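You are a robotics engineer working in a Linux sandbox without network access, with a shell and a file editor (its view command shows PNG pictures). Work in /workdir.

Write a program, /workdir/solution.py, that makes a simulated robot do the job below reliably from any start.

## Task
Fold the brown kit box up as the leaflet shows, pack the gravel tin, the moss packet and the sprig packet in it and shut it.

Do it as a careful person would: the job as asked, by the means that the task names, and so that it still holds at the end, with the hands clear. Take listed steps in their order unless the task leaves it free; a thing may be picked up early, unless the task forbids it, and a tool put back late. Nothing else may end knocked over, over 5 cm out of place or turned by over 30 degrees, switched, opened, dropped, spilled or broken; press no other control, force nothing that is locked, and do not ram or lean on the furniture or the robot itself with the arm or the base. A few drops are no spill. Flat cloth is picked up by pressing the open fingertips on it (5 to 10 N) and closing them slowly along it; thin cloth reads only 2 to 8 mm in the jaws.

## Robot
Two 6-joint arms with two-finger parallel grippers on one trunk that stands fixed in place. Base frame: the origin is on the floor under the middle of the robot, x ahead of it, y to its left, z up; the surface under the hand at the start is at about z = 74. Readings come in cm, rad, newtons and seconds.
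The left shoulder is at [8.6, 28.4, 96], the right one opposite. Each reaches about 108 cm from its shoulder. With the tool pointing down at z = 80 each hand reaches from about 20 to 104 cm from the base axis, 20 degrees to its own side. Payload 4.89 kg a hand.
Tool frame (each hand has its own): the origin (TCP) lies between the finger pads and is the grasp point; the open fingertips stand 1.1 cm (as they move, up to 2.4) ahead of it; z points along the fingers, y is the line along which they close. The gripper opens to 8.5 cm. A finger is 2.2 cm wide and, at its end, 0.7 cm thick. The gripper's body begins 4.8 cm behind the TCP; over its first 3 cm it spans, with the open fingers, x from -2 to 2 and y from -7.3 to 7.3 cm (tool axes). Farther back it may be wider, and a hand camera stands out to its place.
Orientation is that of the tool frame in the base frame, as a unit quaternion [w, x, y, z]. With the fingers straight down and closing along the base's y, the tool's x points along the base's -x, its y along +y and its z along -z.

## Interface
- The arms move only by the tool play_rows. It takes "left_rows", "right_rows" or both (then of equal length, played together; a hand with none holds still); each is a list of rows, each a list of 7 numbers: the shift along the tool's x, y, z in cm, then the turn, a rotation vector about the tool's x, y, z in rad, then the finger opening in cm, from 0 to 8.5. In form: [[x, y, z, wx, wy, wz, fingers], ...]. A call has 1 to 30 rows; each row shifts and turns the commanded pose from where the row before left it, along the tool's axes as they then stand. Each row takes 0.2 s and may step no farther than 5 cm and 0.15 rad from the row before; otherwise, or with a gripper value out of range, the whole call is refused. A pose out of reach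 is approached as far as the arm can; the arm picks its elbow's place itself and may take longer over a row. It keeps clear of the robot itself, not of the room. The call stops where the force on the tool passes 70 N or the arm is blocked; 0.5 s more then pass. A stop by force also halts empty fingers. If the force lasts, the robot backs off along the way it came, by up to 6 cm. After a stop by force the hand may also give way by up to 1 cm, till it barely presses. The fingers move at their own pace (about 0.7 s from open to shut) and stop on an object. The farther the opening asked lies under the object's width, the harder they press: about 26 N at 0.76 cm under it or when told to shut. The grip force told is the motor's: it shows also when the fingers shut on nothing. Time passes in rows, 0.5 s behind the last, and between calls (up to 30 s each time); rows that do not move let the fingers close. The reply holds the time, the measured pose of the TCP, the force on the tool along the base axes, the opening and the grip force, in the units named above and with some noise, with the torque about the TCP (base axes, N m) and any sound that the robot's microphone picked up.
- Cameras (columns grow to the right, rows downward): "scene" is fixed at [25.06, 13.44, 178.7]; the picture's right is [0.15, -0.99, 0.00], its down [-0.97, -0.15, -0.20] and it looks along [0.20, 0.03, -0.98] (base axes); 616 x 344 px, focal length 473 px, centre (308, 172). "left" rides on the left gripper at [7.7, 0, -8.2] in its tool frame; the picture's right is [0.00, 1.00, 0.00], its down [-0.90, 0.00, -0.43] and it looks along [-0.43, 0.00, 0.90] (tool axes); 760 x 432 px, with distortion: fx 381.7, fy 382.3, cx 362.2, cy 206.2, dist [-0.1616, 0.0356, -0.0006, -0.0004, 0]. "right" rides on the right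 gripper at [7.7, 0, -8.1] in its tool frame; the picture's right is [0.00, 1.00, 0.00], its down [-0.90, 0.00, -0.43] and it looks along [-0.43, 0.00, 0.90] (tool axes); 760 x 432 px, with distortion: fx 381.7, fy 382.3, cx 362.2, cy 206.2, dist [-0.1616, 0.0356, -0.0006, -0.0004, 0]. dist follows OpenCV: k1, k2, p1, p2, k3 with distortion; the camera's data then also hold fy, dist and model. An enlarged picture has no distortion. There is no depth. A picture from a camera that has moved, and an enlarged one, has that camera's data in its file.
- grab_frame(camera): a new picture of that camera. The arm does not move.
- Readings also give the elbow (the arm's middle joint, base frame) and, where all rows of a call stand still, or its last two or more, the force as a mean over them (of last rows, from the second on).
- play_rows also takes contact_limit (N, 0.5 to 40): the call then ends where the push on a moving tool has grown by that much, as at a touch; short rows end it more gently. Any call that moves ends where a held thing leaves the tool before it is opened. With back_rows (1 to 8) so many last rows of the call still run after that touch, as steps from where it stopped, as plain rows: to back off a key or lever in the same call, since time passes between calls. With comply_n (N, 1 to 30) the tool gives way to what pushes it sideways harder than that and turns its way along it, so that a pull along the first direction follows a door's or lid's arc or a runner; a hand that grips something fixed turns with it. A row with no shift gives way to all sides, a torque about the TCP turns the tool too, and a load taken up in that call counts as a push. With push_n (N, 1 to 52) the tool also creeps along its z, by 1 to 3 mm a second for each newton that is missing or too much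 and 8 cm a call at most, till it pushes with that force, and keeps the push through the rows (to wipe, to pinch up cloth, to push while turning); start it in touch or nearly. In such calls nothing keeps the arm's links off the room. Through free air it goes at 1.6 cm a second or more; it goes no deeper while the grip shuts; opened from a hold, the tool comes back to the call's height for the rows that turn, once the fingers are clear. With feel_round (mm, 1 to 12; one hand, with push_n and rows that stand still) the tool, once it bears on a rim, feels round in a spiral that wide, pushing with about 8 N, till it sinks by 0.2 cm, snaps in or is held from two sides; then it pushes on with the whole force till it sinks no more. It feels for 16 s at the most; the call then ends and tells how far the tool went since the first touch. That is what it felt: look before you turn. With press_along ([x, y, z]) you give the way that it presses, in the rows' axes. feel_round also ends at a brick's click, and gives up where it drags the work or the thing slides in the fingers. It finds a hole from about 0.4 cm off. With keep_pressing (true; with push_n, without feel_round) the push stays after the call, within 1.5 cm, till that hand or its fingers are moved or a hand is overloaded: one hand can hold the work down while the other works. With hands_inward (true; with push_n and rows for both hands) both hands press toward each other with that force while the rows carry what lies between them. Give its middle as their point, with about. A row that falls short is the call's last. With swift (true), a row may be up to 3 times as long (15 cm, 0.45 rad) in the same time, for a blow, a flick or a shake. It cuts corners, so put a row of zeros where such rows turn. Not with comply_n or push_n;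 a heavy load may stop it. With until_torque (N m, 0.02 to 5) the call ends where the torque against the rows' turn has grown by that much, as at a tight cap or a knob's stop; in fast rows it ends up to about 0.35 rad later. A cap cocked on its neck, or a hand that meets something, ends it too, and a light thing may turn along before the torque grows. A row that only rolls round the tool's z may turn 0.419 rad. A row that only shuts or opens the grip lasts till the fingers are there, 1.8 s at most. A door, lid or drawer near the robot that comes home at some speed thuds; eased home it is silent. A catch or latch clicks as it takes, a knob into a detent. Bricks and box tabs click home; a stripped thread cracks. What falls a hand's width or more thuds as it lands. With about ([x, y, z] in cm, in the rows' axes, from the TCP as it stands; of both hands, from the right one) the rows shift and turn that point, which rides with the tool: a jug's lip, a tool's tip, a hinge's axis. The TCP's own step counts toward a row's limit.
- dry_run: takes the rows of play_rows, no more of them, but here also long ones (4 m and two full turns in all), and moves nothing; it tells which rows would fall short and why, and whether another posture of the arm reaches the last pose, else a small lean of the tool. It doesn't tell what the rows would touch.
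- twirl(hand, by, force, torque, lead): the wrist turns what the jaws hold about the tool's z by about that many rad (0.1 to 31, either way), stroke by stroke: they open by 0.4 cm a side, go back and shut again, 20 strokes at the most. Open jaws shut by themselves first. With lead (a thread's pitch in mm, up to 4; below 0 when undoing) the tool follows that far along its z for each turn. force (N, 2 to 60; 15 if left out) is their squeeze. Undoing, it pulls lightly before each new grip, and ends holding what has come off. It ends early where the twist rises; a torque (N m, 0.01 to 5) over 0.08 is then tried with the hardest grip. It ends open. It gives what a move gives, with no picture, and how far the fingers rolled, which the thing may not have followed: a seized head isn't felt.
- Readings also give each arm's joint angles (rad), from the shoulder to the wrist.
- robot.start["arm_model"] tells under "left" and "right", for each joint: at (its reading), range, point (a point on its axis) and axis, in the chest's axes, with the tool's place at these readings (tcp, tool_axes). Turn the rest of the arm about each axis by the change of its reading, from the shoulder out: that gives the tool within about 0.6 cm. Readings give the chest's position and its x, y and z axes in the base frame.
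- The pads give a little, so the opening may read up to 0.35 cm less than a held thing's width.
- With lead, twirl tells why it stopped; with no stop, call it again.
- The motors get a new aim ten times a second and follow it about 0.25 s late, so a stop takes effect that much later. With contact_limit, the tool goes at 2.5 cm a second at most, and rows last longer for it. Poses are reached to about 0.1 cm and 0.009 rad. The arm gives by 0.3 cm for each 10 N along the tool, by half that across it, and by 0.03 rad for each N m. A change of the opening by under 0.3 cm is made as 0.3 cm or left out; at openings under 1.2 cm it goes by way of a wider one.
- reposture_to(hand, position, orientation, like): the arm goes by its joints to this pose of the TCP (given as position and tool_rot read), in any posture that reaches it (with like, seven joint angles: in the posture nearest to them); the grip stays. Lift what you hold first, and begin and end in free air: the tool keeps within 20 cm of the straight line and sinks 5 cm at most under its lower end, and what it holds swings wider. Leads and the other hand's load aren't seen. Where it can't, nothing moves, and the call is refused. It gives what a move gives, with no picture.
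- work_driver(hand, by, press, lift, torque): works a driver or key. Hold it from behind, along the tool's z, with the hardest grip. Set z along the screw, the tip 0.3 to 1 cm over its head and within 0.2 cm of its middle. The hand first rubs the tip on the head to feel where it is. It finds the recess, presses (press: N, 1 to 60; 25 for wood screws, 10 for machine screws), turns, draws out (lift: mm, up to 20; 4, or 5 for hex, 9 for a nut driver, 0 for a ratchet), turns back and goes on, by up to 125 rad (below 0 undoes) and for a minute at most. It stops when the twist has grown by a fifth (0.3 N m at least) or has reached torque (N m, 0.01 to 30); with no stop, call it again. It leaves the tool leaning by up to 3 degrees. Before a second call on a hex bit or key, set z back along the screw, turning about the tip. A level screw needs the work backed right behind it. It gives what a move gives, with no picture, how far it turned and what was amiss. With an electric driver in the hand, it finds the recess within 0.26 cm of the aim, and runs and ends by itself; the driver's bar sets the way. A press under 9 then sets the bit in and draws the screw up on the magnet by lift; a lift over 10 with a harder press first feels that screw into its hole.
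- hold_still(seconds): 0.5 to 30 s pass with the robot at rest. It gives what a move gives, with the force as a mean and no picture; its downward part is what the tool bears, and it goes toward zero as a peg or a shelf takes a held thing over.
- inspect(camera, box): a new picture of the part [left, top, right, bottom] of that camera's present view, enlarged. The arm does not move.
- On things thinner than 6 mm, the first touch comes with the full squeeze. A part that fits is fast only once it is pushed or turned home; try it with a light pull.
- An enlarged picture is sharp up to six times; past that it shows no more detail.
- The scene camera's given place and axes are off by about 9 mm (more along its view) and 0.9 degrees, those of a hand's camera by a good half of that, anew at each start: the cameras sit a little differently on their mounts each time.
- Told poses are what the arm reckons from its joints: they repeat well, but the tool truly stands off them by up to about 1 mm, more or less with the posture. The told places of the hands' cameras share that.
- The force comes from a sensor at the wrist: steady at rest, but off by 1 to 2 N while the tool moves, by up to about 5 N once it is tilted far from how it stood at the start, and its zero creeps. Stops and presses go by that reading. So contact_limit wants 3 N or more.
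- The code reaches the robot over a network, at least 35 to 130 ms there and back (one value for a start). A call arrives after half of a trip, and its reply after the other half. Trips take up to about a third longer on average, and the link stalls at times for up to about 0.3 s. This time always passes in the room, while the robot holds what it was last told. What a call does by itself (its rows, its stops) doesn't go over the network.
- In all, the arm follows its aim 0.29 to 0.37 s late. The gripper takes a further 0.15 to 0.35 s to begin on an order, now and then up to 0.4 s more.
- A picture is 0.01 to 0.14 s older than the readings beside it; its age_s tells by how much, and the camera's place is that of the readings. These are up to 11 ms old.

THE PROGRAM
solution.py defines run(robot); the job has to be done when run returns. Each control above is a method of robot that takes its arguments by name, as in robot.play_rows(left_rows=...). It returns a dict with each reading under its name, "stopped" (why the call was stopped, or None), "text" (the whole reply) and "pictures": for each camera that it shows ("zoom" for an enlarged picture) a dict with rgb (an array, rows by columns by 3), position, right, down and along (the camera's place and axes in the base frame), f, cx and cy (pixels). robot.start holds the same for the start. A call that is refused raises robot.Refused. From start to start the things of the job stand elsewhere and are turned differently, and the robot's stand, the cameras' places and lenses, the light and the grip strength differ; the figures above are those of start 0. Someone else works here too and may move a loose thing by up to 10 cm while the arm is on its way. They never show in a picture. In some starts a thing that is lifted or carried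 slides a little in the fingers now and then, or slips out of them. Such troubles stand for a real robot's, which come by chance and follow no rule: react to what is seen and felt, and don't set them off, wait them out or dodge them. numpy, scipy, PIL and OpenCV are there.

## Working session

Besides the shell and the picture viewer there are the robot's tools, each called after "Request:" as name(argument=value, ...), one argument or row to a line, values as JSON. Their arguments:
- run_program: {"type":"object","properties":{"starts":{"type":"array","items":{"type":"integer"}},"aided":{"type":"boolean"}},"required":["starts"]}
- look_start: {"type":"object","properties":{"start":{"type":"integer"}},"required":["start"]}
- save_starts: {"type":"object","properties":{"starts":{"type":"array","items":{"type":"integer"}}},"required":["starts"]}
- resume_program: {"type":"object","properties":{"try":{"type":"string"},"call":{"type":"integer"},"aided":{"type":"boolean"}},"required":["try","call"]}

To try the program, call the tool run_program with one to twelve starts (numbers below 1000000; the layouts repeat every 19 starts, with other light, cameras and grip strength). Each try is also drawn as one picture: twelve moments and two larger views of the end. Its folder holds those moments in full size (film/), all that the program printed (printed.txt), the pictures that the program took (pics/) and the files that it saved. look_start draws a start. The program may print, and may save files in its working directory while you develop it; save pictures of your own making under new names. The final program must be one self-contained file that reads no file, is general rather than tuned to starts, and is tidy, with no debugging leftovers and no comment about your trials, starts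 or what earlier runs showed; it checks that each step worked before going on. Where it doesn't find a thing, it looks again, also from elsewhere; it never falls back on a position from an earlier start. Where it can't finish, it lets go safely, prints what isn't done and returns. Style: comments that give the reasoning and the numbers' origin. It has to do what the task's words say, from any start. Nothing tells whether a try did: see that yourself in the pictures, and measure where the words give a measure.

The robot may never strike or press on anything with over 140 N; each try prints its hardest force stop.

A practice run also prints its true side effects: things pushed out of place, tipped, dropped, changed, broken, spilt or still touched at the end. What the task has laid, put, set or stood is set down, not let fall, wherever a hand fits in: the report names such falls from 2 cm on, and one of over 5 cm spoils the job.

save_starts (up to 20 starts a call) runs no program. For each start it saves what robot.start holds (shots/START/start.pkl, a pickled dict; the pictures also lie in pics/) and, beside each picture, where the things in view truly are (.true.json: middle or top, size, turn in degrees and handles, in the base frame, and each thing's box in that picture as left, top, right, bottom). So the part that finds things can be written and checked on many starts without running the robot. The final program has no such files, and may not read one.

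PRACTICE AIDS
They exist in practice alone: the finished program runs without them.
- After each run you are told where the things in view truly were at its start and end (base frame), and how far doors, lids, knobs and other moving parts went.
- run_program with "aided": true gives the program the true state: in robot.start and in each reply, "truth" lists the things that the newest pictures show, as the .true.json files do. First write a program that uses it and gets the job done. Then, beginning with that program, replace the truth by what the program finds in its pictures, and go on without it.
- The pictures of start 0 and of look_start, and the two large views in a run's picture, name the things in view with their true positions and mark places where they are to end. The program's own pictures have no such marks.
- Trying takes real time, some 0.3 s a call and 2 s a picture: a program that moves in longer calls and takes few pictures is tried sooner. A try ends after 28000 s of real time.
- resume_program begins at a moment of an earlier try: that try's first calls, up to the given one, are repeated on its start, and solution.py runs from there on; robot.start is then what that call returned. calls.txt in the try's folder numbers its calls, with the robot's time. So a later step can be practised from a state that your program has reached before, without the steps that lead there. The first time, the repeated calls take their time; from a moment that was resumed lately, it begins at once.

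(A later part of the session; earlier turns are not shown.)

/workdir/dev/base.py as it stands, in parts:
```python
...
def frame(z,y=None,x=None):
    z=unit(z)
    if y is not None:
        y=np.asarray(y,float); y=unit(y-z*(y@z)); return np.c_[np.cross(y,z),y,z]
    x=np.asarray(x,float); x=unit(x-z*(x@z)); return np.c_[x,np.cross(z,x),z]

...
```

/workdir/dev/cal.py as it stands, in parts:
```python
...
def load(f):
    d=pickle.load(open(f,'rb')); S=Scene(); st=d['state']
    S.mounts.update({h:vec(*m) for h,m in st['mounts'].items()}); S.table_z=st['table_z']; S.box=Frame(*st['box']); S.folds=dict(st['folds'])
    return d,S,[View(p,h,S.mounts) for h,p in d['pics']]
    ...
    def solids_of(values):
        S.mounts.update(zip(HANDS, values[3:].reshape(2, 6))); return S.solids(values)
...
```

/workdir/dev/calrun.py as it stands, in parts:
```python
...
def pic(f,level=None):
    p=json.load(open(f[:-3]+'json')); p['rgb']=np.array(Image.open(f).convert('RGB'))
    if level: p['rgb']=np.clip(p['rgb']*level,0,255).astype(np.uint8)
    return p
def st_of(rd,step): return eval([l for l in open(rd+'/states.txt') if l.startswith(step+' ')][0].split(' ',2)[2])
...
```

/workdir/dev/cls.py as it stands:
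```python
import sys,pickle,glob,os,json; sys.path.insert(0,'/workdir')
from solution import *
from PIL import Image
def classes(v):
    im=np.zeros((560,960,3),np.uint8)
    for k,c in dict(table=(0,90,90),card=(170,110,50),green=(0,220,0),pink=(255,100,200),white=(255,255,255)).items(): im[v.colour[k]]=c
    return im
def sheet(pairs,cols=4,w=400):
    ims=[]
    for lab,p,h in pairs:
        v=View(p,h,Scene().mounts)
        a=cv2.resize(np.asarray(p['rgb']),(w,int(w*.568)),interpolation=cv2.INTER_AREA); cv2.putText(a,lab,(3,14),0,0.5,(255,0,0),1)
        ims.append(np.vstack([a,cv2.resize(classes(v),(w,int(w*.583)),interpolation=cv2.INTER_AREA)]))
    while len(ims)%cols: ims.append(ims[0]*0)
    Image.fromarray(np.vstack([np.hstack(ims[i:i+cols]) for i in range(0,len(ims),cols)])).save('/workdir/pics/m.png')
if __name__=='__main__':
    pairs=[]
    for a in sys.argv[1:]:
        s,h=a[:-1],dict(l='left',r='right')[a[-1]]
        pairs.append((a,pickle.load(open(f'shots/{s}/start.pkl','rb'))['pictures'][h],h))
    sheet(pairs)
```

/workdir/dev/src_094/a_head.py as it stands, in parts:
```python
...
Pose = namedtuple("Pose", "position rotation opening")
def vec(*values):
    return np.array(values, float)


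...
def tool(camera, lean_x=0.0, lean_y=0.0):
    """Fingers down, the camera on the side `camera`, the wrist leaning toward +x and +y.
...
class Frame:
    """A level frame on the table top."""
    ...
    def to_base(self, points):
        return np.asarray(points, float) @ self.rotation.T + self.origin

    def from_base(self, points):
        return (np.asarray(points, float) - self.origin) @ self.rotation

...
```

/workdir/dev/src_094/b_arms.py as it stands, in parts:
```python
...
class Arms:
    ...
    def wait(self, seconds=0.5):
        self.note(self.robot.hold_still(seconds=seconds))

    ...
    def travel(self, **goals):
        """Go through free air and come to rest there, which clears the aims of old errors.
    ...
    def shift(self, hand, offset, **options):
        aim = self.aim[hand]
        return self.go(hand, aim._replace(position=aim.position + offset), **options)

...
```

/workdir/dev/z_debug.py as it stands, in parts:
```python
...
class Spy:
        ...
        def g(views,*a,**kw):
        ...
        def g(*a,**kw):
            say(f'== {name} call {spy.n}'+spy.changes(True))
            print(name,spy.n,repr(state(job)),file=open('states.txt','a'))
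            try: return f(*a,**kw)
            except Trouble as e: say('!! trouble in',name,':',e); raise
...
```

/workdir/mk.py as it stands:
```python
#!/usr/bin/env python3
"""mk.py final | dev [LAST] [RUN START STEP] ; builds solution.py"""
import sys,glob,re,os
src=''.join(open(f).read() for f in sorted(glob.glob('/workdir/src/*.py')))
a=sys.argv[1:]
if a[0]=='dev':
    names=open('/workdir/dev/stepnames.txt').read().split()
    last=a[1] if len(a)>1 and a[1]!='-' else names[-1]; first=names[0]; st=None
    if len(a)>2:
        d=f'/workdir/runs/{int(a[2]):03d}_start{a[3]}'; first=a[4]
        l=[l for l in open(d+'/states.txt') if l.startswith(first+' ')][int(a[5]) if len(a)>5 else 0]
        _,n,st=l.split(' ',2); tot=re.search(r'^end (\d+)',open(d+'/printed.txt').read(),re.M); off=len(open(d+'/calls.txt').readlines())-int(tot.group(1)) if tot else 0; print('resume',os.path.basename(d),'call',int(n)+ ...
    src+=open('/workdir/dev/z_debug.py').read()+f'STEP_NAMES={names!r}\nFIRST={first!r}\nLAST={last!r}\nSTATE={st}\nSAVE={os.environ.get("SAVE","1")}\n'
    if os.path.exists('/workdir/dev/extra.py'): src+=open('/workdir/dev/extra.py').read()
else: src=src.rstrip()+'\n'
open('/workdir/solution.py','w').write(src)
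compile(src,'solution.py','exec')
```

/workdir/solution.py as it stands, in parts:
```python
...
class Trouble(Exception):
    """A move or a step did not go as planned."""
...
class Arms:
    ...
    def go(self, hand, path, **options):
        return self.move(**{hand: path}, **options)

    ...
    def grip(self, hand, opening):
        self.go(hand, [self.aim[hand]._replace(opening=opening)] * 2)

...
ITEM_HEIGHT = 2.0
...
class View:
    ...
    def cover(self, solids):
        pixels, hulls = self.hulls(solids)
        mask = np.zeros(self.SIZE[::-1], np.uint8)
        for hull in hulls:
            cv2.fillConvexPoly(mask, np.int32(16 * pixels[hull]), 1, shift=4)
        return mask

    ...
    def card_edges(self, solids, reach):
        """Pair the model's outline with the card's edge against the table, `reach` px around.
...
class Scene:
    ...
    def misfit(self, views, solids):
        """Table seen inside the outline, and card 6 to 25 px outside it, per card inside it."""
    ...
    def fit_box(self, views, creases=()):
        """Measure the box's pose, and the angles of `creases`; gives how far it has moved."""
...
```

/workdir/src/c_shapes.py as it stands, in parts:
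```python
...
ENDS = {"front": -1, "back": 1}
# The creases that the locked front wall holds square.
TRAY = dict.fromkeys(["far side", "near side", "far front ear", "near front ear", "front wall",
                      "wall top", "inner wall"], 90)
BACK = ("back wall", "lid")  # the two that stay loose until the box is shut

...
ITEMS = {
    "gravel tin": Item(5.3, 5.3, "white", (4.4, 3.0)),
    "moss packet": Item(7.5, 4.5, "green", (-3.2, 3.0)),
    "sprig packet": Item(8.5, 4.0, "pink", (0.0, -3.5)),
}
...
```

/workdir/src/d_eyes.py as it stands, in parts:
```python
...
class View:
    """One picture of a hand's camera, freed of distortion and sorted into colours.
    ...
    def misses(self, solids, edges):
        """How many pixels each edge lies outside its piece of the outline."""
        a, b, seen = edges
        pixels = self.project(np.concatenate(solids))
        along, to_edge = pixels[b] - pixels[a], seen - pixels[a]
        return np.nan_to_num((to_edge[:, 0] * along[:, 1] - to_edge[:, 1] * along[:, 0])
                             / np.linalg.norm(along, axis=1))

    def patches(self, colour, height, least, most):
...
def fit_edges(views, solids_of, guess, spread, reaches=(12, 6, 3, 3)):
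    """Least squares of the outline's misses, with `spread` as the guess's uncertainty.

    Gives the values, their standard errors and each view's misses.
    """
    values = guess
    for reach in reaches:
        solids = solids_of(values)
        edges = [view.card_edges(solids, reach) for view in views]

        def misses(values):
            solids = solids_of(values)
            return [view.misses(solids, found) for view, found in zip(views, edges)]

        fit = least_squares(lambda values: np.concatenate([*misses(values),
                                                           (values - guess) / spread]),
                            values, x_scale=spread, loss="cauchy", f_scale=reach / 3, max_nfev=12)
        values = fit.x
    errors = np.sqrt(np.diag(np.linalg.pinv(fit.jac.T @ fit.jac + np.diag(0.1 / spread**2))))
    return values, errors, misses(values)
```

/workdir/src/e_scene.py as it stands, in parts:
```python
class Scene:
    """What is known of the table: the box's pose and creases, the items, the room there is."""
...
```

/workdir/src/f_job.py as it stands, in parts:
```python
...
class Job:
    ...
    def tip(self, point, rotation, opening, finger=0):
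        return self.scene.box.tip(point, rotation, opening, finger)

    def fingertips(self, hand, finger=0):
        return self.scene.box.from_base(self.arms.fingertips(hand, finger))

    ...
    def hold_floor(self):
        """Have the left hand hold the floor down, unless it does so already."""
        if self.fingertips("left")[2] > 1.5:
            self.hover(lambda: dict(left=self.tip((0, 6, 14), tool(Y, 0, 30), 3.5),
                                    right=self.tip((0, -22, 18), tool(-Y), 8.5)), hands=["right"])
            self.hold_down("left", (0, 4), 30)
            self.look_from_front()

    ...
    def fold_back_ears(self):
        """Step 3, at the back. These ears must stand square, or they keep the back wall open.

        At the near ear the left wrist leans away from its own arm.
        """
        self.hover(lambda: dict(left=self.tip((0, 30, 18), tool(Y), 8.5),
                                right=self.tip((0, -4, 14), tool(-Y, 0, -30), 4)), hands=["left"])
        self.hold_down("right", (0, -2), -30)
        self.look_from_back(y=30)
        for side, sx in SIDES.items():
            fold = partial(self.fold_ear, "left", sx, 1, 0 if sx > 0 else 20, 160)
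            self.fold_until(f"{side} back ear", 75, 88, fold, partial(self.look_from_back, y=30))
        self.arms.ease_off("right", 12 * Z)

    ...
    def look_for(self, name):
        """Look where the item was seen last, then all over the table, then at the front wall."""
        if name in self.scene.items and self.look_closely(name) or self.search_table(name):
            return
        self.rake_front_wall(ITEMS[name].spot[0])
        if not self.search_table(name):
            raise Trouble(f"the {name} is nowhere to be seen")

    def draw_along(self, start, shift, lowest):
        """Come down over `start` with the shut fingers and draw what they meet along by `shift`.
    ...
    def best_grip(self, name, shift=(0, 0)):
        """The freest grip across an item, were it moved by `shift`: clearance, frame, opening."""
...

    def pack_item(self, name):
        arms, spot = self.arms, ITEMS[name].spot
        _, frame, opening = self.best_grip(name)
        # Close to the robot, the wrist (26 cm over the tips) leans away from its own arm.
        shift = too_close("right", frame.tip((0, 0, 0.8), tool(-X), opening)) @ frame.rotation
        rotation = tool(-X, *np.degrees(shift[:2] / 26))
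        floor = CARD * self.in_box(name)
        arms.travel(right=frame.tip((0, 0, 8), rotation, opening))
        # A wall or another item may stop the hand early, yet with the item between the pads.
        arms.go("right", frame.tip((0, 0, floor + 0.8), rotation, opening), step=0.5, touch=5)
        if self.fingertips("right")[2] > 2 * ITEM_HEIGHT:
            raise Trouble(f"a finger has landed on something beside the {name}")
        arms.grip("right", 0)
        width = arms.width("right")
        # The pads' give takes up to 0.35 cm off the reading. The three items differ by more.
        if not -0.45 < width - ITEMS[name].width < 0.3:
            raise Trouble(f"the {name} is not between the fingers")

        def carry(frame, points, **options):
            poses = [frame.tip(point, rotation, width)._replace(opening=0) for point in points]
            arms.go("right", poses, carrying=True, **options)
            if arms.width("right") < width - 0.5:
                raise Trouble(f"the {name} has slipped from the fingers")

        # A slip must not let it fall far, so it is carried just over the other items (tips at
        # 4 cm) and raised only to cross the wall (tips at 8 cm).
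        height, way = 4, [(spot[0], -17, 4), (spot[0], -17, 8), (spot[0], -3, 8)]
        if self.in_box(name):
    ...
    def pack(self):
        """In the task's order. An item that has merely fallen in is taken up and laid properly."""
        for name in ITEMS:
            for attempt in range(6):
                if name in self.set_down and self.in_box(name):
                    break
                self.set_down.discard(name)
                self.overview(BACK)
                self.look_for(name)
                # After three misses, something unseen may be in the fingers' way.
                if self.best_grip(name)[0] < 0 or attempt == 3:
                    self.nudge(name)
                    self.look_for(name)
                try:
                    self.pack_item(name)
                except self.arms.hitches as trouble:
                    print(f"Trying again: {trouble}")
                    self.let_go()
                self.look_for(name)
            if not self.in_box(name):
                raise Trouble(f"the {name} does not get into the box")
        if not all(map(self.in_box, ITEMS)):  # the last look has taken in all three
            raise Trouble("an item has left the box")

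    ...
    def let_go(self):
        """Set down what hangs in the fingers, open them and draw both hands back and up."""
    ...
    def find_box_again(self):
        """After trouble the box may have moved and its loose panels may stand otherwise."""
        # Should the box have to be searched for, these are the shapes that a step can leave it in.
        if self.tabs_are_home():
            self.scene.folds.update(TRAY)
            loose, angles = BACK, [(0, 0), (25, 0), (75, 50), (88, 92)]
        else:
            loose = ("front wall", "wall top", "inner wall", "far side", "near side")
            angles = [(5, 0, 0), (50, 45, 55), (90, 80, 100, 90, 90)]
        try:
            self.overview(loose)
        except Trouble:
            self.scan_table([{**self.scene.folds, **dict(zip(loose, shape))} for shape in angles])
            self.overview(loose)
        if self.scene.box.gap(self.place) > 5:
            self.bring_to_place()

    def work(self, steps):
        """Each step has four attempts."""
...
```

```bash
cd /workdir && ./mk.py final && ls runs/103_start1134/*.pkl && cat > dev/fitfail.py <<'E'
import sys; A=sys.argv[1:]; sys.argv=['x']; exec(open('/workdir/dev/cal.py').read().split("if __name__")[0]); exec(open('/workdir/dev/cls.py').read().split("def sheet")[0])
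import solution
rows=[]
for f in A:
    d,S,views=load(f); keep={}
    fe=solution.fit_edges
    def spy(views,solids_of,*a,**k):
        r=fe(views,solids_of,*a,**k); keep.update(r=r,sol=solids_of(r[0])); return r
    solution.fit_edges=spy
    try: S.fit_box(views,*d['args']); print('ok')
    except Trouble as e: print(e)
    solution.fit_edges=fe
    v_,e_,m_=keep['r']; print(f,v_,e_,d['tb'],[(len(m),int((np.abs(m)<2).sum())) for m in m_],'misfit',[round(S.misfit([v],keep['sol']),3) for v in views],S.misfit(views,keep['sol']))
    ims=[]
    for v,(h,p) in zip(views,d['pics']):
        im=classes(v); cv2.drawContours(im,cv2.findContours(v.cover(keep['sol']),cv2.RETR_LIST,cv2.CHAIN_APPROX_NONE)[0],-1,(0,0,255),1)
        for q in v.card_edges(keep['sol'],3)[2]: cv2.circle(im,tuple(np.int32(q)),2,(255,0,0),-1)
        ims.append(np.hstack([cv2.resize(np.asarray(p['rgb']),(640,374)),cv2.resize(im,(640,374),interpolation=cv2.INTER_AREA)]))
    rows+=ims
Image.fromarray(np.vstack(rows)).save('/workdir/pics/m.png')
E
python3 dev/fitfail.py runs/103_start1134/f061*.pkl
```

```text
runs/103_start1134/f061_fit_box.pkl
runs/103_start1134/f062_fit_box.pkl
the box is not seen where and as it should be
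runs/103_start1134/f061_fit_box.pkl [53.63 -8.79  0.03 84.09 20.37] [0.01 0.02 0.11 1.69 7.84] [53.66 -8.64 -0.34] [(82, 79), (122, 119)] misfit [0.429, 0.803] 0.6481631477581583
```

View /workdir/pics/m.png

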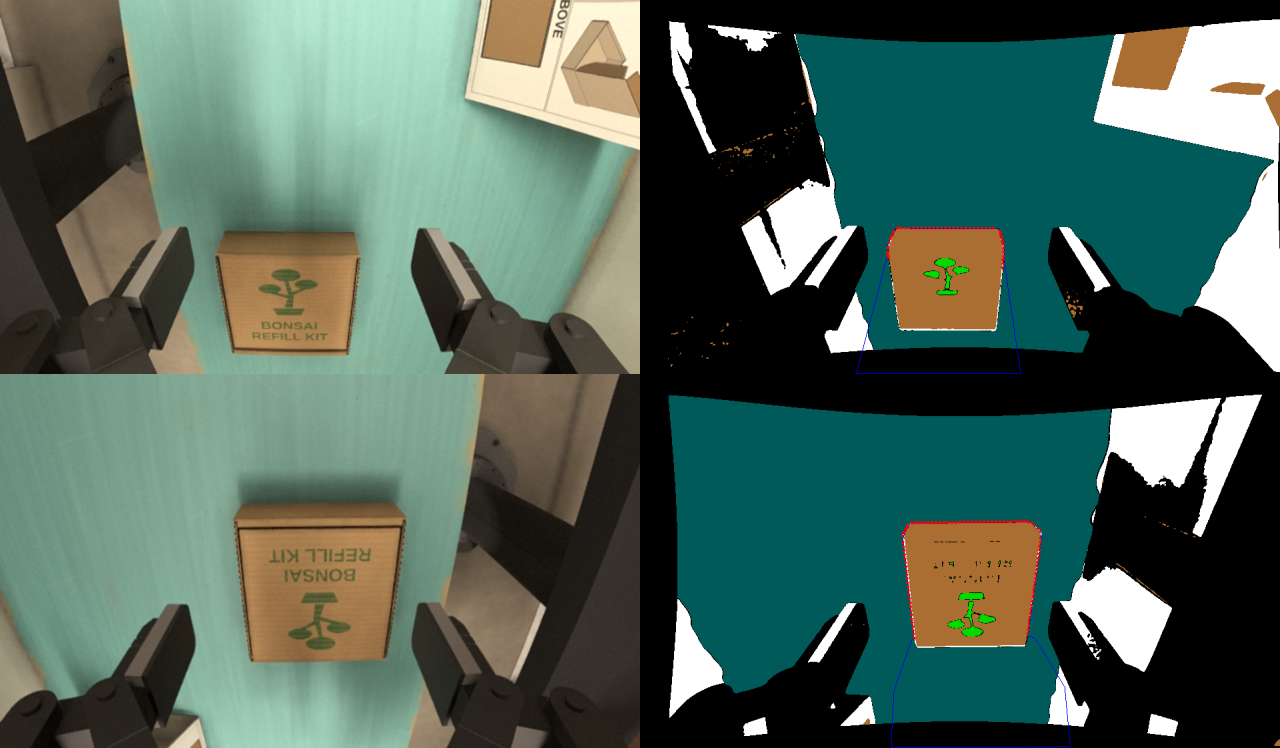

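```bash
cd /workdir && cat > /tmp/f2.py <<'E'
import sys; A=sys.argv[1:]; sys.argv=['x']; exec(open('/workdir/dev/cal.py').read().split("if __name__")[0])
import solution
ls=solution.least_squares
def spy(f,x,**k):
    r=ls(f,x,**k); print(x,'->',r.x,r.nfev,len(r.fun),round(r.cost,1)); return r
solution.least_squares=spy
for f in A:
    d,S,views=load(f)
    try: S.fit_box(views,*d['args']); print('ok')
    except Trouble as e: print(e)
E
python3 /tmp/f2.py runs/103_start1134/f06*.pkl
```

```text
[53.69 -8.35  0.73 93.   92.  ] -> [53.61 -8.72  0.   89.58 94.26] 12 335 185.6
[53.61 -8.72  0.   89.58 94.26] -> [53.62 -8.8   0.02 88.23 96.11] 12 368 110.3
[53.62 -8.8   0.02 88.23 96.11] -> [53.62 -8.8  -0.03 87.09  0.22] 6 340 47.2
[53.62 -8.8  -0.03 87.09  0.22] -> [53.63 -8.79  0.03 84.09 20.37] 7 209 41.3
the box is not seen where and as it should be
[53.69 -8.35 -0.27 96.   92.  ] -> [53.62 -8.72  0.08 89.86 93.72] 12 331 223.2
[53.62 -8.72  0.08 89.86 93.72] -> [53.62 -8.82  0.01 87.95 96.4 ] 12 370 129.0
[53.62 -8.82  0.01 87.95 96.4 ] -> [53.62 -8.82 -0.03 86.82  0.16] 6 340 50.9
[53.62 -8.82 -0.03 86.82  0.16] -> [53.64 -8.82 -0.01 83.42 19.57] 9 209 46.6
the box is not seen where and as it should be
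```

```bash
cd /workdir && python3 - <<'E'
p='src/d_eyes.py'; s=open(p).read()
old=s[s.index("        fit = least_squares(lambda values"):]
new='''        # Solving for the step, in units of `spread`, keeps the solver from leaping at the start.
        fit = least_squares(lambda step: np.concatenate([*misses(values + step * spread),
                                                         (values - guess) / spread + step]),
                            0 * spread, loss="cauchy", f_scale=reach / 3, max_nfev=12)
        values = values + fit.x * spread
    errors = spread * np.sqrt(np.diag(np.linalg.inv(fit.jac.T @ fit.jac + np.eye(len(guess)) / 10)))
    return values, errors, misses(values)


'''
s=s.replace(old,new)
old='''                             / np.linalg.norm(along, axis=1))
'''
new='''                             / np.linalg.norm(along, axis=1), nan=self.SIZE[0])
'''
assert old in s; s=s.replace(old,new); open(p,'w').write(s)

p='src/f_job.py'; s=open(p).read()
old='''    def pack_item(self, name):
'''
new='''    def tip_over(self, name, frame):
        """Lay an item flat that stands on its edge along the x of `frame`, on its freer side.

        The fingers come down 0.6 cm beside it and push at 3.2 cm, far over its 2 cm wide foot.
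        """
        self.let_go()
        ways = sorted((sign * frame.rotation @ Y for sign in (1, -1)),
                      key=lambda way: way @ (frame.origin - self.scene.box.origin))
        way = max(ways, key=lambda way: self.best_grip(name, 3 * way)[0])
        self.draw_along(frame.origin - 2.7 * way, 3 * way, 3.2)

    def pack_item(self, name, insist):
'''
assert old in s; s=s.replace(old,new)
old=s[s.index("        # A wall or another item may stop the hand early"):s.index("        # The pads' give takes up to 0.35")]
new='''        arms.go("right", frame.tip((0, 0, floor + 0.8), rotation, opening), step=0.5, touch=5)
        # Shutting on the top of an item that has been moved would flip it. A stop that keeps
        # coming is from a wall or a neighbour, and the item may then be in reach all the same.
        if self.fingertips("right")[2] > (2 * ITEM_HEIGHT if insist else floor + 1.4):
            raise Trouble(f"a finger has landed on the {name} or on something beside it")
        arms.grip("right", 0)
        width = arms.width("right")
        if abs(width - ITEM_HEIGHT) < 0.45:
            self.tip_over(name, frame)
            raise Trouble(f"the {name} stood on its edge")
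'''
s=s.replace(old,new)
s=s.replace("self.pack_item(name)\n","self.pack_item(name, insist=attempt > 1)\n")
open(p,'w').write(s)
E
./mk.py final; awk 'length>100' solution.py; python3 /tmp/f2.py runs/103_start1134/f06*.pkl; for d in runs/*; do n=$(ls $d/*fit_box.pkl 2>/dev/null | wc -l); [ $n -gt 15 ] && echo -n "$d:$n "; done
```

```text
[0. 0. 0. 0. 0.] -> [-0.03 -0.12 -0.14 -0.86  0.56] 12 335 185.6
[0. 0. 0. 0. 0.] -> [ 0.   -0.03  0.   -0.33  0.47] 12 368 110.4
[0. 0. 0. 0. 0.] -> [-0.    0.   -0.01 -0.28 -0.97] 6 340 44.0
[0. 0. 0. 0. 0.] -> [ 0. -0.  0.  0. -0.] 4 339 42.5
ok
[0. 0. 0. 0. 0.] -> [-0.02 -0.12  0.07 -1.53  0.43] 12 331 223.2
[0. 0. 0. 0. 0.] -> [ 0.   -0.03 -0.01 -0.48  0.67] 12 370 128.9
[0. 0. 0. 0. 0.] -> [ 0.    0.   -0.01 -0.27 -1.02] 8 340 47.8
[0. 0. 0. 0. 0.] -> [ 0.   -0.   -0.   -0.   -0.01] 4 337 46.1
ok
runs/067_start15:16 runs/067_start9:33 runs/087_start0:28 
```

```bash
cd /workdir && cat > dev/fitcmp.py <<'E'
import sys,pickle,glob; sys.path.insert(0,'/workdir')
import numpy as np, solution as N, dev.old094 as O
np.set_printoptions(precision=2,suppress=True,linewidth=200)
from multiprocessing import Pool
def run(M,d):
    S=M.Scene(); st=d['state']; S.mounts.update({h:M.vec(*m) for h,m in st['mounts'].items()}); S.table_z=st['table_z']; S.box=M.Frame(*st['box']); S.folds=dict(st['folds'])
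    views=[M.View(p,h,S.mounts) for h,p in d['pics']]
    try: S.fit_box(views,*d['args'])
    except M.Trouble: return None
    return np.array([S.box.x,S.box.y,S.box.yaw]+[S.folds[c] for c in (d['args'][0] if d['args'] else ())])
def one(f):
    d=pickle.load(open(f,'rb')); return f,run(O,d),run(N,d),d['tb']
F=sorted(glob.glob('runs/06[5-9]*/*fit_box.pkl')+glob.glob('runs/0[789]*/*fit_box.pkl')+glob.glob('runs/1*/*fit_box.pkl')); print(len(F)); E=[]
for f,a,b,t in Pool(2).map(one,F):
    if a is None and b is None: print('both fail',f[5:])
    elif a is None or b is None or (np.abs(a-b)>[0.15,0.15,0.4]+[5]*(len(a)-3)).any(): print(f[5:],a,b,t)
    elif t is not None: E.append(np.r_[a[:3]-t,b[:3]-t])
print(np.median(np.abs(E),0),np.percentile(np.abs(E),90,axis=0))
E
time python3 dev/fitcmp.py; python3 dev/calrun.py 0 runs/094_start3[1-3] runs/103_start35; cat mk.py; grep -n "" runs/103_start35/calls.txt | sed -n '222,248p' | cut -c1-110
```

```text
172
067_start1/f017_fit_box.pkl [43.62 22.66 -1.26] [43.78 22.76 -1.72] [43.64 22.76 -0.91]
067_start15/f008_fit_box.pkl [55.38 15.9  -3.07] [55.6  15.97 -2.68] [56.04 15.83 -2.68]
067_start15/f020_fit_box.pkl [55.37 22.55  1.98] [55.17 22.65  2.54] [55.42 22.62  1.83]
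both fail 067_start15/f021_fit_box.pkl
both fail 067_start15/f022_fit_box.pkl
067_start9/f018_fit_box.pkl [41.14 22.86  2.04] [40.89 22.96  2.73] [41.2  22.92  1.83]
both fail 071_start15/f002_fit_box.pkl
both fail 071_start15/f003_fit_box.pkl
both fail 073_start15/f059_fit_box.pkl
both fail 073_start15/f060_fit_box.pkl
both fail 073_start15/f062_fit_box.pkl
both fail 073_start15/f063_fit_box.pkl
both fail 073_start15/f065_fit_box.pkl
both fail 073_start15/f066_fit_box.pkl
both fail 073_start15/f068_fit_box.pkl
both fail 073_start3/f048_fit_box.pkl
both fail 073_start3/f050_fit_box.pkl
both fail 073_start3/f052_fit_box.pkl
both fail 073_start3/f053_fit_box.pkl
both fail 073_start3/f055_fit_box.pkl
both fail 073_start3/f056_fit_box.pkl
both fail 073_start3/f058_fit_box.pkl
074_start3/f004_fit_box.pkl [45.84 -8.52  0.66 85.22 98.03] [45.84 -8.52  0.62 85.26 91.17] [45.83 -8.51  0.56]
both fail 076_start3/f001_fit_box.pkl
both fail 076_start3/f002_fit_box.pkl
both fail 077_start3/f001_fit_box.pkl
both fail 077_start3/f002_fit_box.pkl
both fail 079_start17/f021_fit_box.pkl
both fail 079_start17/f023_fit_box.pkl
both fail 079_start17/f025_fit_box.pkl
081_start17/f004_fit_box.pkl [39.91 27.38  0.58 49.76 54.41 51.49 81.29 81.17] [39.91 27.3   0.59 50.61 59.92 46.21 81.34 81.12] [39.88 27.24  0.45]
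both fail 091_start19/f045_fit_box.pkl
103_start1134/f061_fit_box.pkl None [53.62 -8.8  -0.02 87.12 92.24] [53.66 -8.64 -0.34]
[0.05 0.08 0.14 0.04 0.05 0.13] [0.21 0.27 0.51 0.21 0.23 0.49]
094_start31 G196,161 err[0.01 0.01 0.01] [ 0.4   0.39 -0.71 -0.56  0.07  0.01 -0.15  0.18 -0.83 -0.41 -0.59 -0.64] n[172, 247, 247, 135, 167, 169, 126, 168, 179, 151] far[1, 1, 1, 0, 2, 0, 3, 0, 9, 0]
094_start32 G197,149 err[ 0.04 -0.17  0.16] [-0.64 -0.17 -0.78 -0.02  0.15 -0.51 -0.06 -0.19 -0.1   0.4   0.42  0.37] n[173, 263, 225, 141, 183, 169, 124, 168, 145, 156] far[1, 1, 0, 0, 2, 0, 2, 0, 45, 1]
094_start33 G189,141 err[-0.07 -0.09 -0.02] [-0.08  0.22 -1.38  0.43  0.14  0.03  0.25  0.06  0.58 -0.37  0.45 -0.01] n[177, 278, 249, 136, 191, 173, 127, 174, 162, 142] far[1, 1, 1, 0, 3, 0, 2, 0, 25, 1]
103_start35 G273,182 err[-0.03  0.01 -0.11] [ 0.06  0.04  0.37 -0.37  0.2  -0.12  0.56  0.96 -0.24  0.09  0.16 -0.56] n[180, 261, 261, 138, 178, 165, 147, 162, 194, 86] far[1, 0, 1, 0, 1, 0, 2, 0, 6, 61]
#!/usr/bin/env python3
"""mk.py final | dev [LAST] [RUN START STEP] ; builds solution.py"""
import sys,glob,re,os
src=''.join(open(f).read() for f in sorted(glob.glob('/workdir/src/*.py')))
a=sys.argv[1:]
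if a[0]=='dev':
    names=open('/workdir/dev/stepnames.txt').read().split()
    last=a[1] if len(a)>1 and a[1]!='-' else names[-1]; first=names[0]; st=None
    if len(a)>2:
        d=f'/workdir/runs/{int(a[2]):03d}_start{a[3]}'; first=a[4]
        l=[l for l in open(d+'/states.txt') if l.startswith(first+' ')][int(a[5]) if len(a)>5 else 0]
        _,n,st=l.split(' ',2); tot=re.search(r'^end (\d+)',open(d+'/printed.txt').read(),re.M); off=len(open(d+'/calls.txt').readlines())-int(tot.group(1)) if tot else 0; print('resume',os.path.basename(d),'call',int(n)+off,'(offset',off,')')
    src+=open('/workdir/dev/z_debug.py').read()+f'STEP_NAMES={names!r}\nFIRST={first!r}\nLAST={last!r}\nSTATE={st}\nSAVE={os.environ.get("SAVE","1")}\n'
    if os.path.exists('/workdir/dev/extra.py'): src+=open('/workdir/dev/extra.py').read()
else: src=src.rstrip()+'\n'
open('/workdir/solution.py','w').write(src)
compile(src,'solution.py','exec')
222:222 461.1 s hold_still
223:223 461.2 s grab_frame
224:224 464.4 s play_rows
225:225 465.5 s hold_still
226:226 465.6 s grab_frame
227:227 465.7 s grab_frame
228:228 469.0 s play_rows
229:229 470.1 s hold_still
230:230 470.2 s grab_frame
231:231 472.5 s play_rows
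232:232 473.6 s hold_still
233:233 477.1 s play_rows
234:234 479.0 s play_rows
235:235 480.6 s hold_still
236:236 482.4 s play_rows
237:237 483.5 s play_rows
238:238 485.3 s play_rows
239:239 487.6 s play_rows
240:240 488.7 s hold_still
241:241 488.8 s grab_frame
242:242 490.3 s play_rows
243:243 491.3 s hold_still
244:244 491.4 s grab_frame
245:245 495.2 s play_rows
246:246 496.2 s hold_still
247:247 496.3 s grab_frame
248:248 496.4 s grab_frame
real	0m33.363s
user	1m2.330s
sys	0m2.805s
```

```bash
cd /workdir && python3 dev/fitfail.py runs/067_start9/f018_fit_box.pkl runs/067_start15/f020_fit_box.pkl; grep -B3 "#18 " runs/067_start9/log.txt | cut -c1-150; for s in 1055 1083 1123 1141 1137 1134 1066; do awk '/^==/{st=$2} /fit_box/{print st, $0}' runs/103_start$s/log.txt | sed -E 's/ +#[0-9]+ fit_box.*err \[(.*)\].*/ \1/' ; done | python3 -c "
import sys,collections,numpy as np
D=collections.defaultdict(list)
for l in sys.stdin:
    p=l.split()
    try: D[p[0]].append([float(x) for x in p[1:4]])
    except: pass
for k,v in D.items(): v=np.abs(v); print(k,len(v),np.median(v,0).round(2),v.max(0).round(2))"
```

```text
ok
runs/067_start9/f018_fit_box.pkl [40.89 22.96  2.73] [0.03 0.02 0.11] [41.2  22.92  1.83] [(107, 96)] misfit [0.009] 0.008940483886497118
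ok
runs/067_start15/f020_fit_box.pkl [55.17 22.65  2.54] [0.04 0.02 0.15] [55.42 22.62  1.83] [(99, 83)] misfit [0.024] 0.02379379687935767
== roll_front_wall call 129 NS=71 FS=71 NFE=80 FFE=81 NBE=89 FBE=87
 130   278 play l[ 9.87  4.11 11.93] w4.04 F[-2  0  0] r[  0.05 -21.99  17.96] w8.52 F[0 0 0]
 131   280 hold
   #18 fit_box [41.14 22.86  2.04] z73.97 err [-0.06 -0.06  0.21] 
square_up 21 [0.24 0.26 0.12] [0.54 0.58 1.56]
raise_sides 28 [0.05 0.07 0.1 ] [0.15 0.19 0.24]
fold_front_ears 14 [0.06 0.08 0.12] [0.14 0.21 0.3 ]
fold_back_ears 28 [0.14 0.06 0.15] [0.27 0.13 0.58]
roll_front_wall 7 [0.25 0.12 0.57] [0.38 0.19 0.88]
raise_back_wall 14 [0.02 0.08 0.1 ] [0.17 0.2  0.27]
pack 25 [0.05 0.1  0.08] [0.17 0.19 0.3 ]
draw_tray_over 14 [0.04 0.08 0.14] [0.15 0.21 0.34]
fold_wings_and_flap 28 [0.04 0.09 0.1 ] [0.12 0.19 0.25]
shut 31 [0.04 0.11 0.1 ] [0.21 0.32 0.41]
```

View /workdir/pics/m.png

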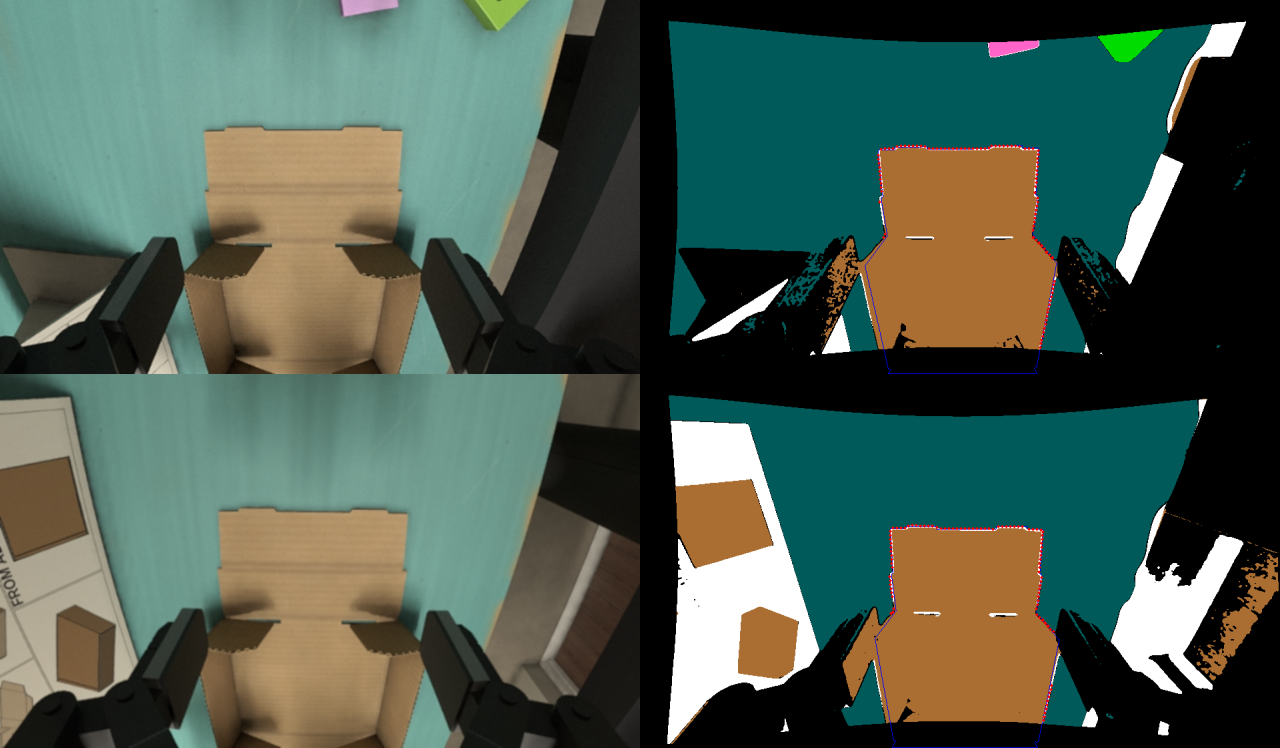

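```bash
cd /workdir && cat > /tmp/f3.py <<'E'
import sys; A=sys.argv[1:]; sys.argv=['x']; exec(open('/workdir/dev/calrun.py').read().split('def one')[0])
from multiprocessing import Pool
def one(rd):
    L=open(rd+'/log.txt').read(); out=[]
    off=len(open(rd+'/calls.txt').readlines())-int(re.search(r'^end (\d+)',open(rd+'/printed.txt').read(),re.M)[1])
    for step,hand in (('fold_back_ears','left'),('roll_front_wall','right')):
        m=re.search(r'== '+step+r' call (\d+)(.*)',L); n=int(m[1])+off
        m2=re.search(r'#\d+ fit_box \[(.*?)\] z\S+ err \[(.*?)\]',L[m.end():]); true=vec(*m2[1].split())-vec(*m2[2].split())
        f=next(f for f in sorted(glob.glob(rd+f'/pics/*_{hand}.png')) if int(os.path.basename(f).split('_')[0])>n)
        for cr in ((),('far side','near side')):
            st=st_of(rd,step); S=Scene(); S.table_z=st['table_z']; S.mounts.update({h:vec(*m) for h,m in st['mounts'].items()}); S.box=Frame(*st['box']); S.folds=dict(st['folds'])
            try: S.fit_box([View(pic(f),hand,S.mounts)],cr); e=vec(S.box.x,S.box.y,S.box.yaw)-true
            except Trouble: e=vec(9,9,9)
            out.append(np.r_[e,S.folds['far side'],S.folds['near side']] if cr else e)
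    return rd,out
R=Pool(2).map(one,A)
for rd,o in R: print(rd[5:],*o)
for i in range(4): a=np.abs([o[i][:3] for _,o in R]); print(np.median(a,0),a.max(0))
E
python3 /tmp/f3.py runs/103_start*; grep -h "^== fold_back_ears\|^== roll_front" runs/103_start1[01]*/log.txt | head -6
```

```text
103_start1055 [-0.12 -0.05 -0.3 ] [ 0.06 -0.05  0.04 73.85 74.18] [-0.25 -0.14  0.88] [ 0.05 -0.13  0.   70.61 71.08]
103_start1066 [-0.21 -0.06 -0.16] [-0.04 -0.07  0.19 72.83 73.23] [-0.07  0.07  0.51] [ 0.06  0.08  0.14 68.97 70.73]
103_start1083 [-0.14 -0.01  0.05] [-0.03 -0.01  0.28 73.7  74.  ] [ 0.33 -0.12 -0.79] [ 0.02 -0.08  0.14 70.29 69.2 ]
103_start1123 [-0.16  0.13 -0.17] [-0.1   0.13 -0.07 74.69 74.02] [-0.38  0.01  0.57] [-0.14  0.02 -0.12 71.15 68.77]
103_start1134 [-0.22 -0.08 -0.32] [-0.03 -0.09  0.04 73.28 73.65] [-0.06 -0.19  0.14] [ 0.02 -0.19 -0.08 70.97 70.28]
103_start1137 [-0.26  0.03 -0.26] [-0.07  0.03  0.11 75.31 72.51] [ 0.04  0.04 -0.3 ] [-0.09  0.06  0.03 72.22 69.47]
103_start1141 [-0.14  0.07 -0.58] [ 0.04  0.07 -0.24 74.38 72.56] [-0.34  0.12  0.83] [-0.04  0.1  -0.02 69.69 69.68]
103_start35 [9. 9. 9.] [ 9.    9.    9.   78.44 75.03] [9. 9. 9.] [ 9.    9.    9.   78.44 75.03]
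[0.19 0.07 0.28] [9. 9. 9.]
[0.05 0.07 0.15] [9. 9. 9.]
[0.29 0.12 0.68] [9. 9. 9.]
[0.06 0.09 0.1 ] [9. 9. 9.]
== fold_back_ears call 113 NS=74 FS=73 NFE=80 FFE=81
== roll_front_wall call 140 NS=70 FS=70 NFE=80 FFE=81 NBE=89 FBE=88
== fold_back_ears call 118 NS=73 FS=72 NFE=80 FFE=82
== roll_front_wall call 145 NS=70 FS=69 NFE=80 FFE=82 NBE=89 FBE=88
== fold_back_ears call 100 NS=74 FS=73 NFE=80 FFE=81
== roll_front_wall call 127 NS=68 FS=69 NFE=80 FFE=81 NBE=89 FBE=87
```

```bash
cd /workdir && wc -l runs/103_start35/calls.txt && python3 - <<'E'
p='src/f_job.py'; s=open(p).read()
old='''                                right=self.tip((0, -4, 14), tool(-Y, 0, -30), 4)), hands=["left"])
'''
new='''                                right=self.tip((0, -4, 14), tool(-Y, 0, -30), 4)),
                   hands=["left"], creases=SIDE_WALLS)
'''
assert old in s; s=s.replace(old,new)
old='''                                right=self.tip((0, -22, 18), tool(-Y), 8.5)), hands=["right"])
        arms.travel(right=self.tip((-1, -25, 12)'''
new='''                                right=self.tip((0, -22, 18), tool(-Y), 8.5)),
                   hands=["right"], creases=SIDE_WALLS)
        arms.travel(right=self.tip((-1, -25, 12)'''
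assert old in s; s=s.replace(old,new)
s=s.replace('''loose = ("front wall", "wall top", "inner wall", "far side", "near side")''','''loose = ("front wall", "wall top", "inner wall", *SIDE_WALLS)''')
open(p,'w').write(s)
p='src/c_shapes.py'; s=open(p).read()
old=s[s.index("# The creases that the locked front wall"):s.index("BACK = (")]
new='''SIDE_WALLS = ("far side", "near side")  # each ear that is folded makes them sag a few degrees
# The creases that the locked front wall holds square.
TRAY = dict.fromkeys([*SIDE_WALLS, "far front ear", "near front ear", "front wall", "wall top",
                      "inner wall"], 90)
'''
s=s.replace(old,new); open(p,'w').write(s)
E
grep -n "^pack" runs/103_start35/states.txt | cut -c1-20; SAVE=0 ./mk.py dev pack 103 35 pack 1
```

```text
1122 runs/103_start35/calls.txt
9:pack 204 {'mounts'
10:pack 373 {'mounts
11:pack 616 {'mounts
12:pack 871 {'mounts
resume 103_start35 call 373 (offset 0 )
```

Request:
resume_program(
  try="103_start35",
  call=373,
  aided=true,
)

```text
start 35: the program ran to its end; ended at 792 s after 72 calls; force stops 0; side effects: none; picture: runs/104_start35/film.png
truly, at the start (base frame, cm): brown kit box middle [50.8, 7.7, 74.1], turned 14.0 degrees; gravel tin middle [41.0, -22.1, 75.0], turned -45.0 degrees; brown kit box inside top [50.8, 7.9, 74.3], turned 14.0 degrees; moss packet middle [55.9, -33.4, 75.0], turned 128.0 degrees; sprig packet middle [51.4, -21.4, 75.0], turned -57.0 degrees; brown kit box right side middle [62.3, 10.6, 74.1], turned to 0.0 degrees (shut 90.0, open 0.0); brown kit box front wall middle [53.8, -4.2, 74.1], turned to -0.0 degrees (shut 90.0, open 0.0); brown kit box right front ear middle [65.2, -1.3, 74.1], turned to -0.0 degrees (shut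 90.0, open 0.0); brown kit box back wall middle [47.9, 19.7, 74.1], turned to -0.0 degrees (shut 90.0, open 0.0); brown kit box wall top middle [54.5, -7.1, 74.1], turned to -0.0 degrees (shut 90.0, open 0.0); brown kit box right back ear middle [59.3, 22.5, 74.1], turned to 0.0 degrees (shut 90.0, open 0.0); leaflet middle [81.3, 2.6, 87.3], turned -100.0 degrees; brown kit box left side middle [39.4, 4.9, 74.1], turned to 0.0 degrees (shut 90.0, open 0.0); brown kit box inner wall middle [55.2, -10.0, 74.1], turned to -0.0 degrees (shut 90.0, open 0.0); brown kit box left front ear middle [42.3, -7.0, 74.1], turned to -0.0 degrees (shut 90.0, open 0.0); brown kit box left back ear middle [36.4, 16.8, 74.1], turned to 0.0 degrees (shut 90.0, open 0.0)
truly, at the end (base frame, cm): brown kit box middle [49.3, 22.7, 74.1], turned -2.0 degrees; gravel tin middle [53.5, 25.6, 75.3], turned -47.0 degrees; brown kit box inside top [49.3, 22.8, 74.3], turned -2.0 degrees; moss packet middle [45.9, 25.8, 75.3], turned 178.0 degrees; sprig packet middle [48.9, 19.1, 75.3], turned -2.0 degrees; brown kit box wall top middle [49.0, 13.3, 79.4], turned to 93.5 degrees (shut 90.0, open 0.0); brown kit box inner wall middle [49.0, 13.7, 76.8], turned to 85.7 degrees (shut 90.0, open 0.0); brown kit box front wall middle [49.0, 13.0, 76.8], turned to 89.5 degrees (shut 90.0, open 0.0); brown kit box left front ear middle [42.8, 13.6, 76.8], turned to 89.6 degrees (shut 90.0, open 0.0); brown kit box right front ear middle [55.2, 13.1, 76.8], turned to 89.6 degrees (shut 90.0, open 0.0); brown kit box left side middle [40.2, 23.0, 76.8], turned to 89.6 degrees (shut 90.0, open 0.0); brown kit box right side middle [58.5, 22.4, 76.8], turned to 90.0 degrees (shut 90.0, open 0.0);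 brown kit box lid flap middle [50.4, 54.4, 87.6], turned to 0.2 degrees (shut 90.0, open 0.0); brown kit box left back ear middle [43.4, 32.3, 76.8], turned to 87.6 degrees (shut 90.0, open 0.0); brown kit box right back ear middle [55.9, 31.9, 76.8], turned to 87.6 degrees (shut 90.0, open 0.0); brown kit box back wall middle [49.7, 34.6, 75.6], turned to 32.4 degrees (shut 90.0, open 0.0)
truly, parts that move: brown kit box right side turns from 90 (shut) to 0 (open) degrees: 0 at the start, 0 to 132.6 on the way, 90 at the end; brown kit box front wall turns from 90 (shut) to 0 (open) degrees: -0 at the start, -0 to 91.2 on the way, 89.5 at the end; brown kit box right front ear turns from 90 (shut) to 0 (open) degrees: -0 at the start, -0 to 138.5 on the way, 89.6 at the end; brown kit box back wall turns from 90 (shut) to 0 (open) degrees: -0 at the start, -0.2 to 90.5 on the way, 32.4 at the end; brown kit box wall top turns from 90 (shut) to 0 (open) degrees: -0 at the start, -0 to 97.2 on the way, 93.5 at the end; brown kit box right back ear turns from 90 (shut) to 0 (open) degrees: 0 at the start, -0.2 to 150.7 on the way, 87.6 at the end; brown kit box left side turns from 90 (shut) to 0 (open) degrees: 0 at the start, 0 to 128.1 on the way, 89.6 at the end; brown kit box inner wall turns from 90 (shut) to 0 (open) degrees: -0 at the start, -0 to 109.3 on the way, 85.7 at the end
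Trying again: the moss packet stood on its edge
The box is folded, packed and shut.
end 72 calls 792 s sim, 48 s real  NS=90 FS=90 NFE=90 FFE=90 NBE=88 FBE=88 FW=90 WT=94 IW=86 BW=32 LID=-1
```

```bash
cd /workdir && cat dev/xpm.py && cat dev/xp_drop2.txt && cat dev/extra.py 2>/dev/null | head; cat dev/lg.sh
```

```text
#!/usr/bin/env python3
"""xpm.py RUN STEP s1,s2,.. < body : experiment resumable from several starts; START names which"""
import sys,re,glob
run,step,starts=int(sys.argv[1]),sys.argv[2],[int(x) for x in sys.argv[3].split(',')]
src=''.join(open(f).read() for f in sorted(glob.glob('/workdir/src/*.py')))
names=open('/workdir/dev/stepnames.txt').read().split(); T={}
for s in starts:
    d=f'/workdir/runs/{run:03d}_start{s}'
    l=[l for l in open(d+'/states.txt') if l.startswith(step+' ')][0]; _,n,st=l.split(' ',2)
    calls=open(d+'/calls.txt').readlines(); off=len(calls)-int(re.search(r'^end (\d+)',open(d+'/printed.txt').read(),re.M).group(1))
    n=int(n)+off; st=eval(st); T[s]=st; print('resume',f'{run:03d}_start{s}','call',n,calls[n-1][:60].strip())
body=''.join('        '+l for l in sys.stdin)
src+=open('/workdir/dev/z_debug.py').read()+f'STEP_NAMES={names!r}\nSAVE=0\nSTATES={T!r}\n'+'''
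def run(robot):
    spy=Spy(robot); job=Job(spy); instrument(job,spy); A=job.arms; S=job.scene
    spy.grab_frame(camera='scene'); spy.grab_frame(camera='right'); A.wait(); tb=spy.true_box()
    def key(s):
        st=STATES[s]; return np.abs(np.array(st['box'][:3])-tb).sum()+sum(np.abs(np.array(v[:2])-spy.last[k]['centre'][:2]).sum() for k,v in st['items'].items() if k in spy.last)
    START=min(STATES,key=key); STATE=STATES[START]; restore(S,STATE); print('start',START)
    job.place=STATE['place'] and Frame(*STATE['place']); A.clicks=STATE['clicks']; job.set_down=set(STATE['set_down'])
    for h,w in STATE['openings'].items(): A.aim[h]=A.aim[h]._replace(opening=w)
    try:
'''+body+'''
    except Trouble as e: print('TROUBLE',e)
    print('end',spy.n,spy.changes(True))
'''
open('/workdir/solution.py','w').write(src); compile(src,'s','exec')
drops=DROPS[START]; go=A.go; cur=[None]; pk=job.pack_item
def truth(n):
    spy.last.pop(n,None); spy.grab_frame(camera='right'); A.wait()
    if n not in spy.last: spy.grab_frame(camera='scene'); A.wait()
    t=spy.last.get(n); return t and (S.box.from_base(t['centre']),t['yaw'],t.get('tilt'))
def pack_item(name): cur[0]=name; return pk(name)
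job.pack_item=pack_item
def go2(hand,path,**kw):
    if kw.get('carrying') and len(path)>1 and drops.get(cur[0].split()[0]):
        y=drops[cur[0].split()[0]].pop(0); last=path[-2]; p=S.box.from_base(last.position); p[1]=y
        go(hand,path[:-2]+[last._replace(position=S.box.to_base(p))],**kw); A.grip(hand,8.5); A.wait(1); A.shift(hand,10*Z)
        print('dropped',cur[0],y,truth(cur[0]))
        raise Trouble('test drop')
    return go(hand,path,**kw)
A.go=go2
for f in ('rake_front_wall','nudge'):
    def w(a,f=f,g=getattr(job,f)):
        g(a); print('  ',f,truth(cur[0]) if cur[0] else '')
    setattr(job,f,w)
job.work([job.pack]); A.travel(right=job.tip((0,0,22),tool(-X),8.5))
for n in ITEMS: print(n,truth(n),n in job.set_down)
#!/bin/bash
# lg.sh RUN START [pattern]: vision and step lines
for s in ${2//,/ }; do echo "--- $s"; grep -E "${3:-^(==|!!|   #)|STOP [^t]|heard}" /workdir/runs/$(printf %03d $1)_start$s/log.txt | cut -c1-${W:-200}; done
```

```bash
cd /workdir && cat > dev/xp_edge.txt <<'E'
def truth(n):
    spy.last.pop(n,None); spy.grab_frame(camera='right'); A.wait()
    if n not in spy.last: spy.grab_frame(camera='scene'); A.wait()
    t=spy.last.get(n); return t and (S.box.from_base(t['centre']),t['yaw'],t.get('tilt'))
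def stand(name,inbox):
    job.look_for(name); it=S.items[name]; yaw=0 if name=='gravel tin' else it.yaw+90; yaw=(yaw+90)%180-90
    f=Frame(it.x,it.y,yaw,S.table_z); a,b=tool(-X,-40),tool(-X,45)
    def P(f,z,r,o): return Pose(f.to_base((0,0,z))-r@(0,0,0.7),f.rotation@r,o)._replace(position=f.to_base((0,0,z))-f.rotation@r@(0,0,0.7))
    A.travel(right=P(f,9,a,8.5)); A.go('right',P(f,1.6,a,8.5),step=.5,touch=5); A.grip('right',0); print('w',A.width('right'))
    A.go('right',[P(f,10,a,0)]); g=f
    if inbox: p=S.box.to_base((-1,-1,0)); g=Frame(p[0],p[1],S.box.yaw,S.table_z); A.go('right',[P(f,14,a,0),P(g,14,tool(-X),0)])
    A.go('right',[P(g,10,b,0)]); A.go('right',P(g,1.5,b,0),step=.3,touch=3); A.grip('right',8.5); A.shift('right',10*Z); A.travel(right=g.tip((0,0,16),tool(-X),8.5))
    print('stood',name,truth(name))
name,inbox={1066:('gravel tin',0),1137:('gravel tin',1),1083:('gravel tin',0),1141:('moss packet',1)}[START]
stand(name,inbox)
job.work([job.pack]); A.travel(right=job.tip((0,0,22),tool(-X),8.5))
for n in ITEMS: print(n,truth(n),n in job.set_down)
E
dev/xpm.py 103 pack 1066,1137,1083,1141 < dev/xp_edge.txt
```

```text
resume 103_start1066 call 210 210 434.0 s grab_frame
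resume 103_start1137 call 206 206 441.4 s grab_frame
resume 103_start1083 call 194 194 400.0 s grab_frame
resume 103_start1141 call 192 192 400.4 s grab_frame
```

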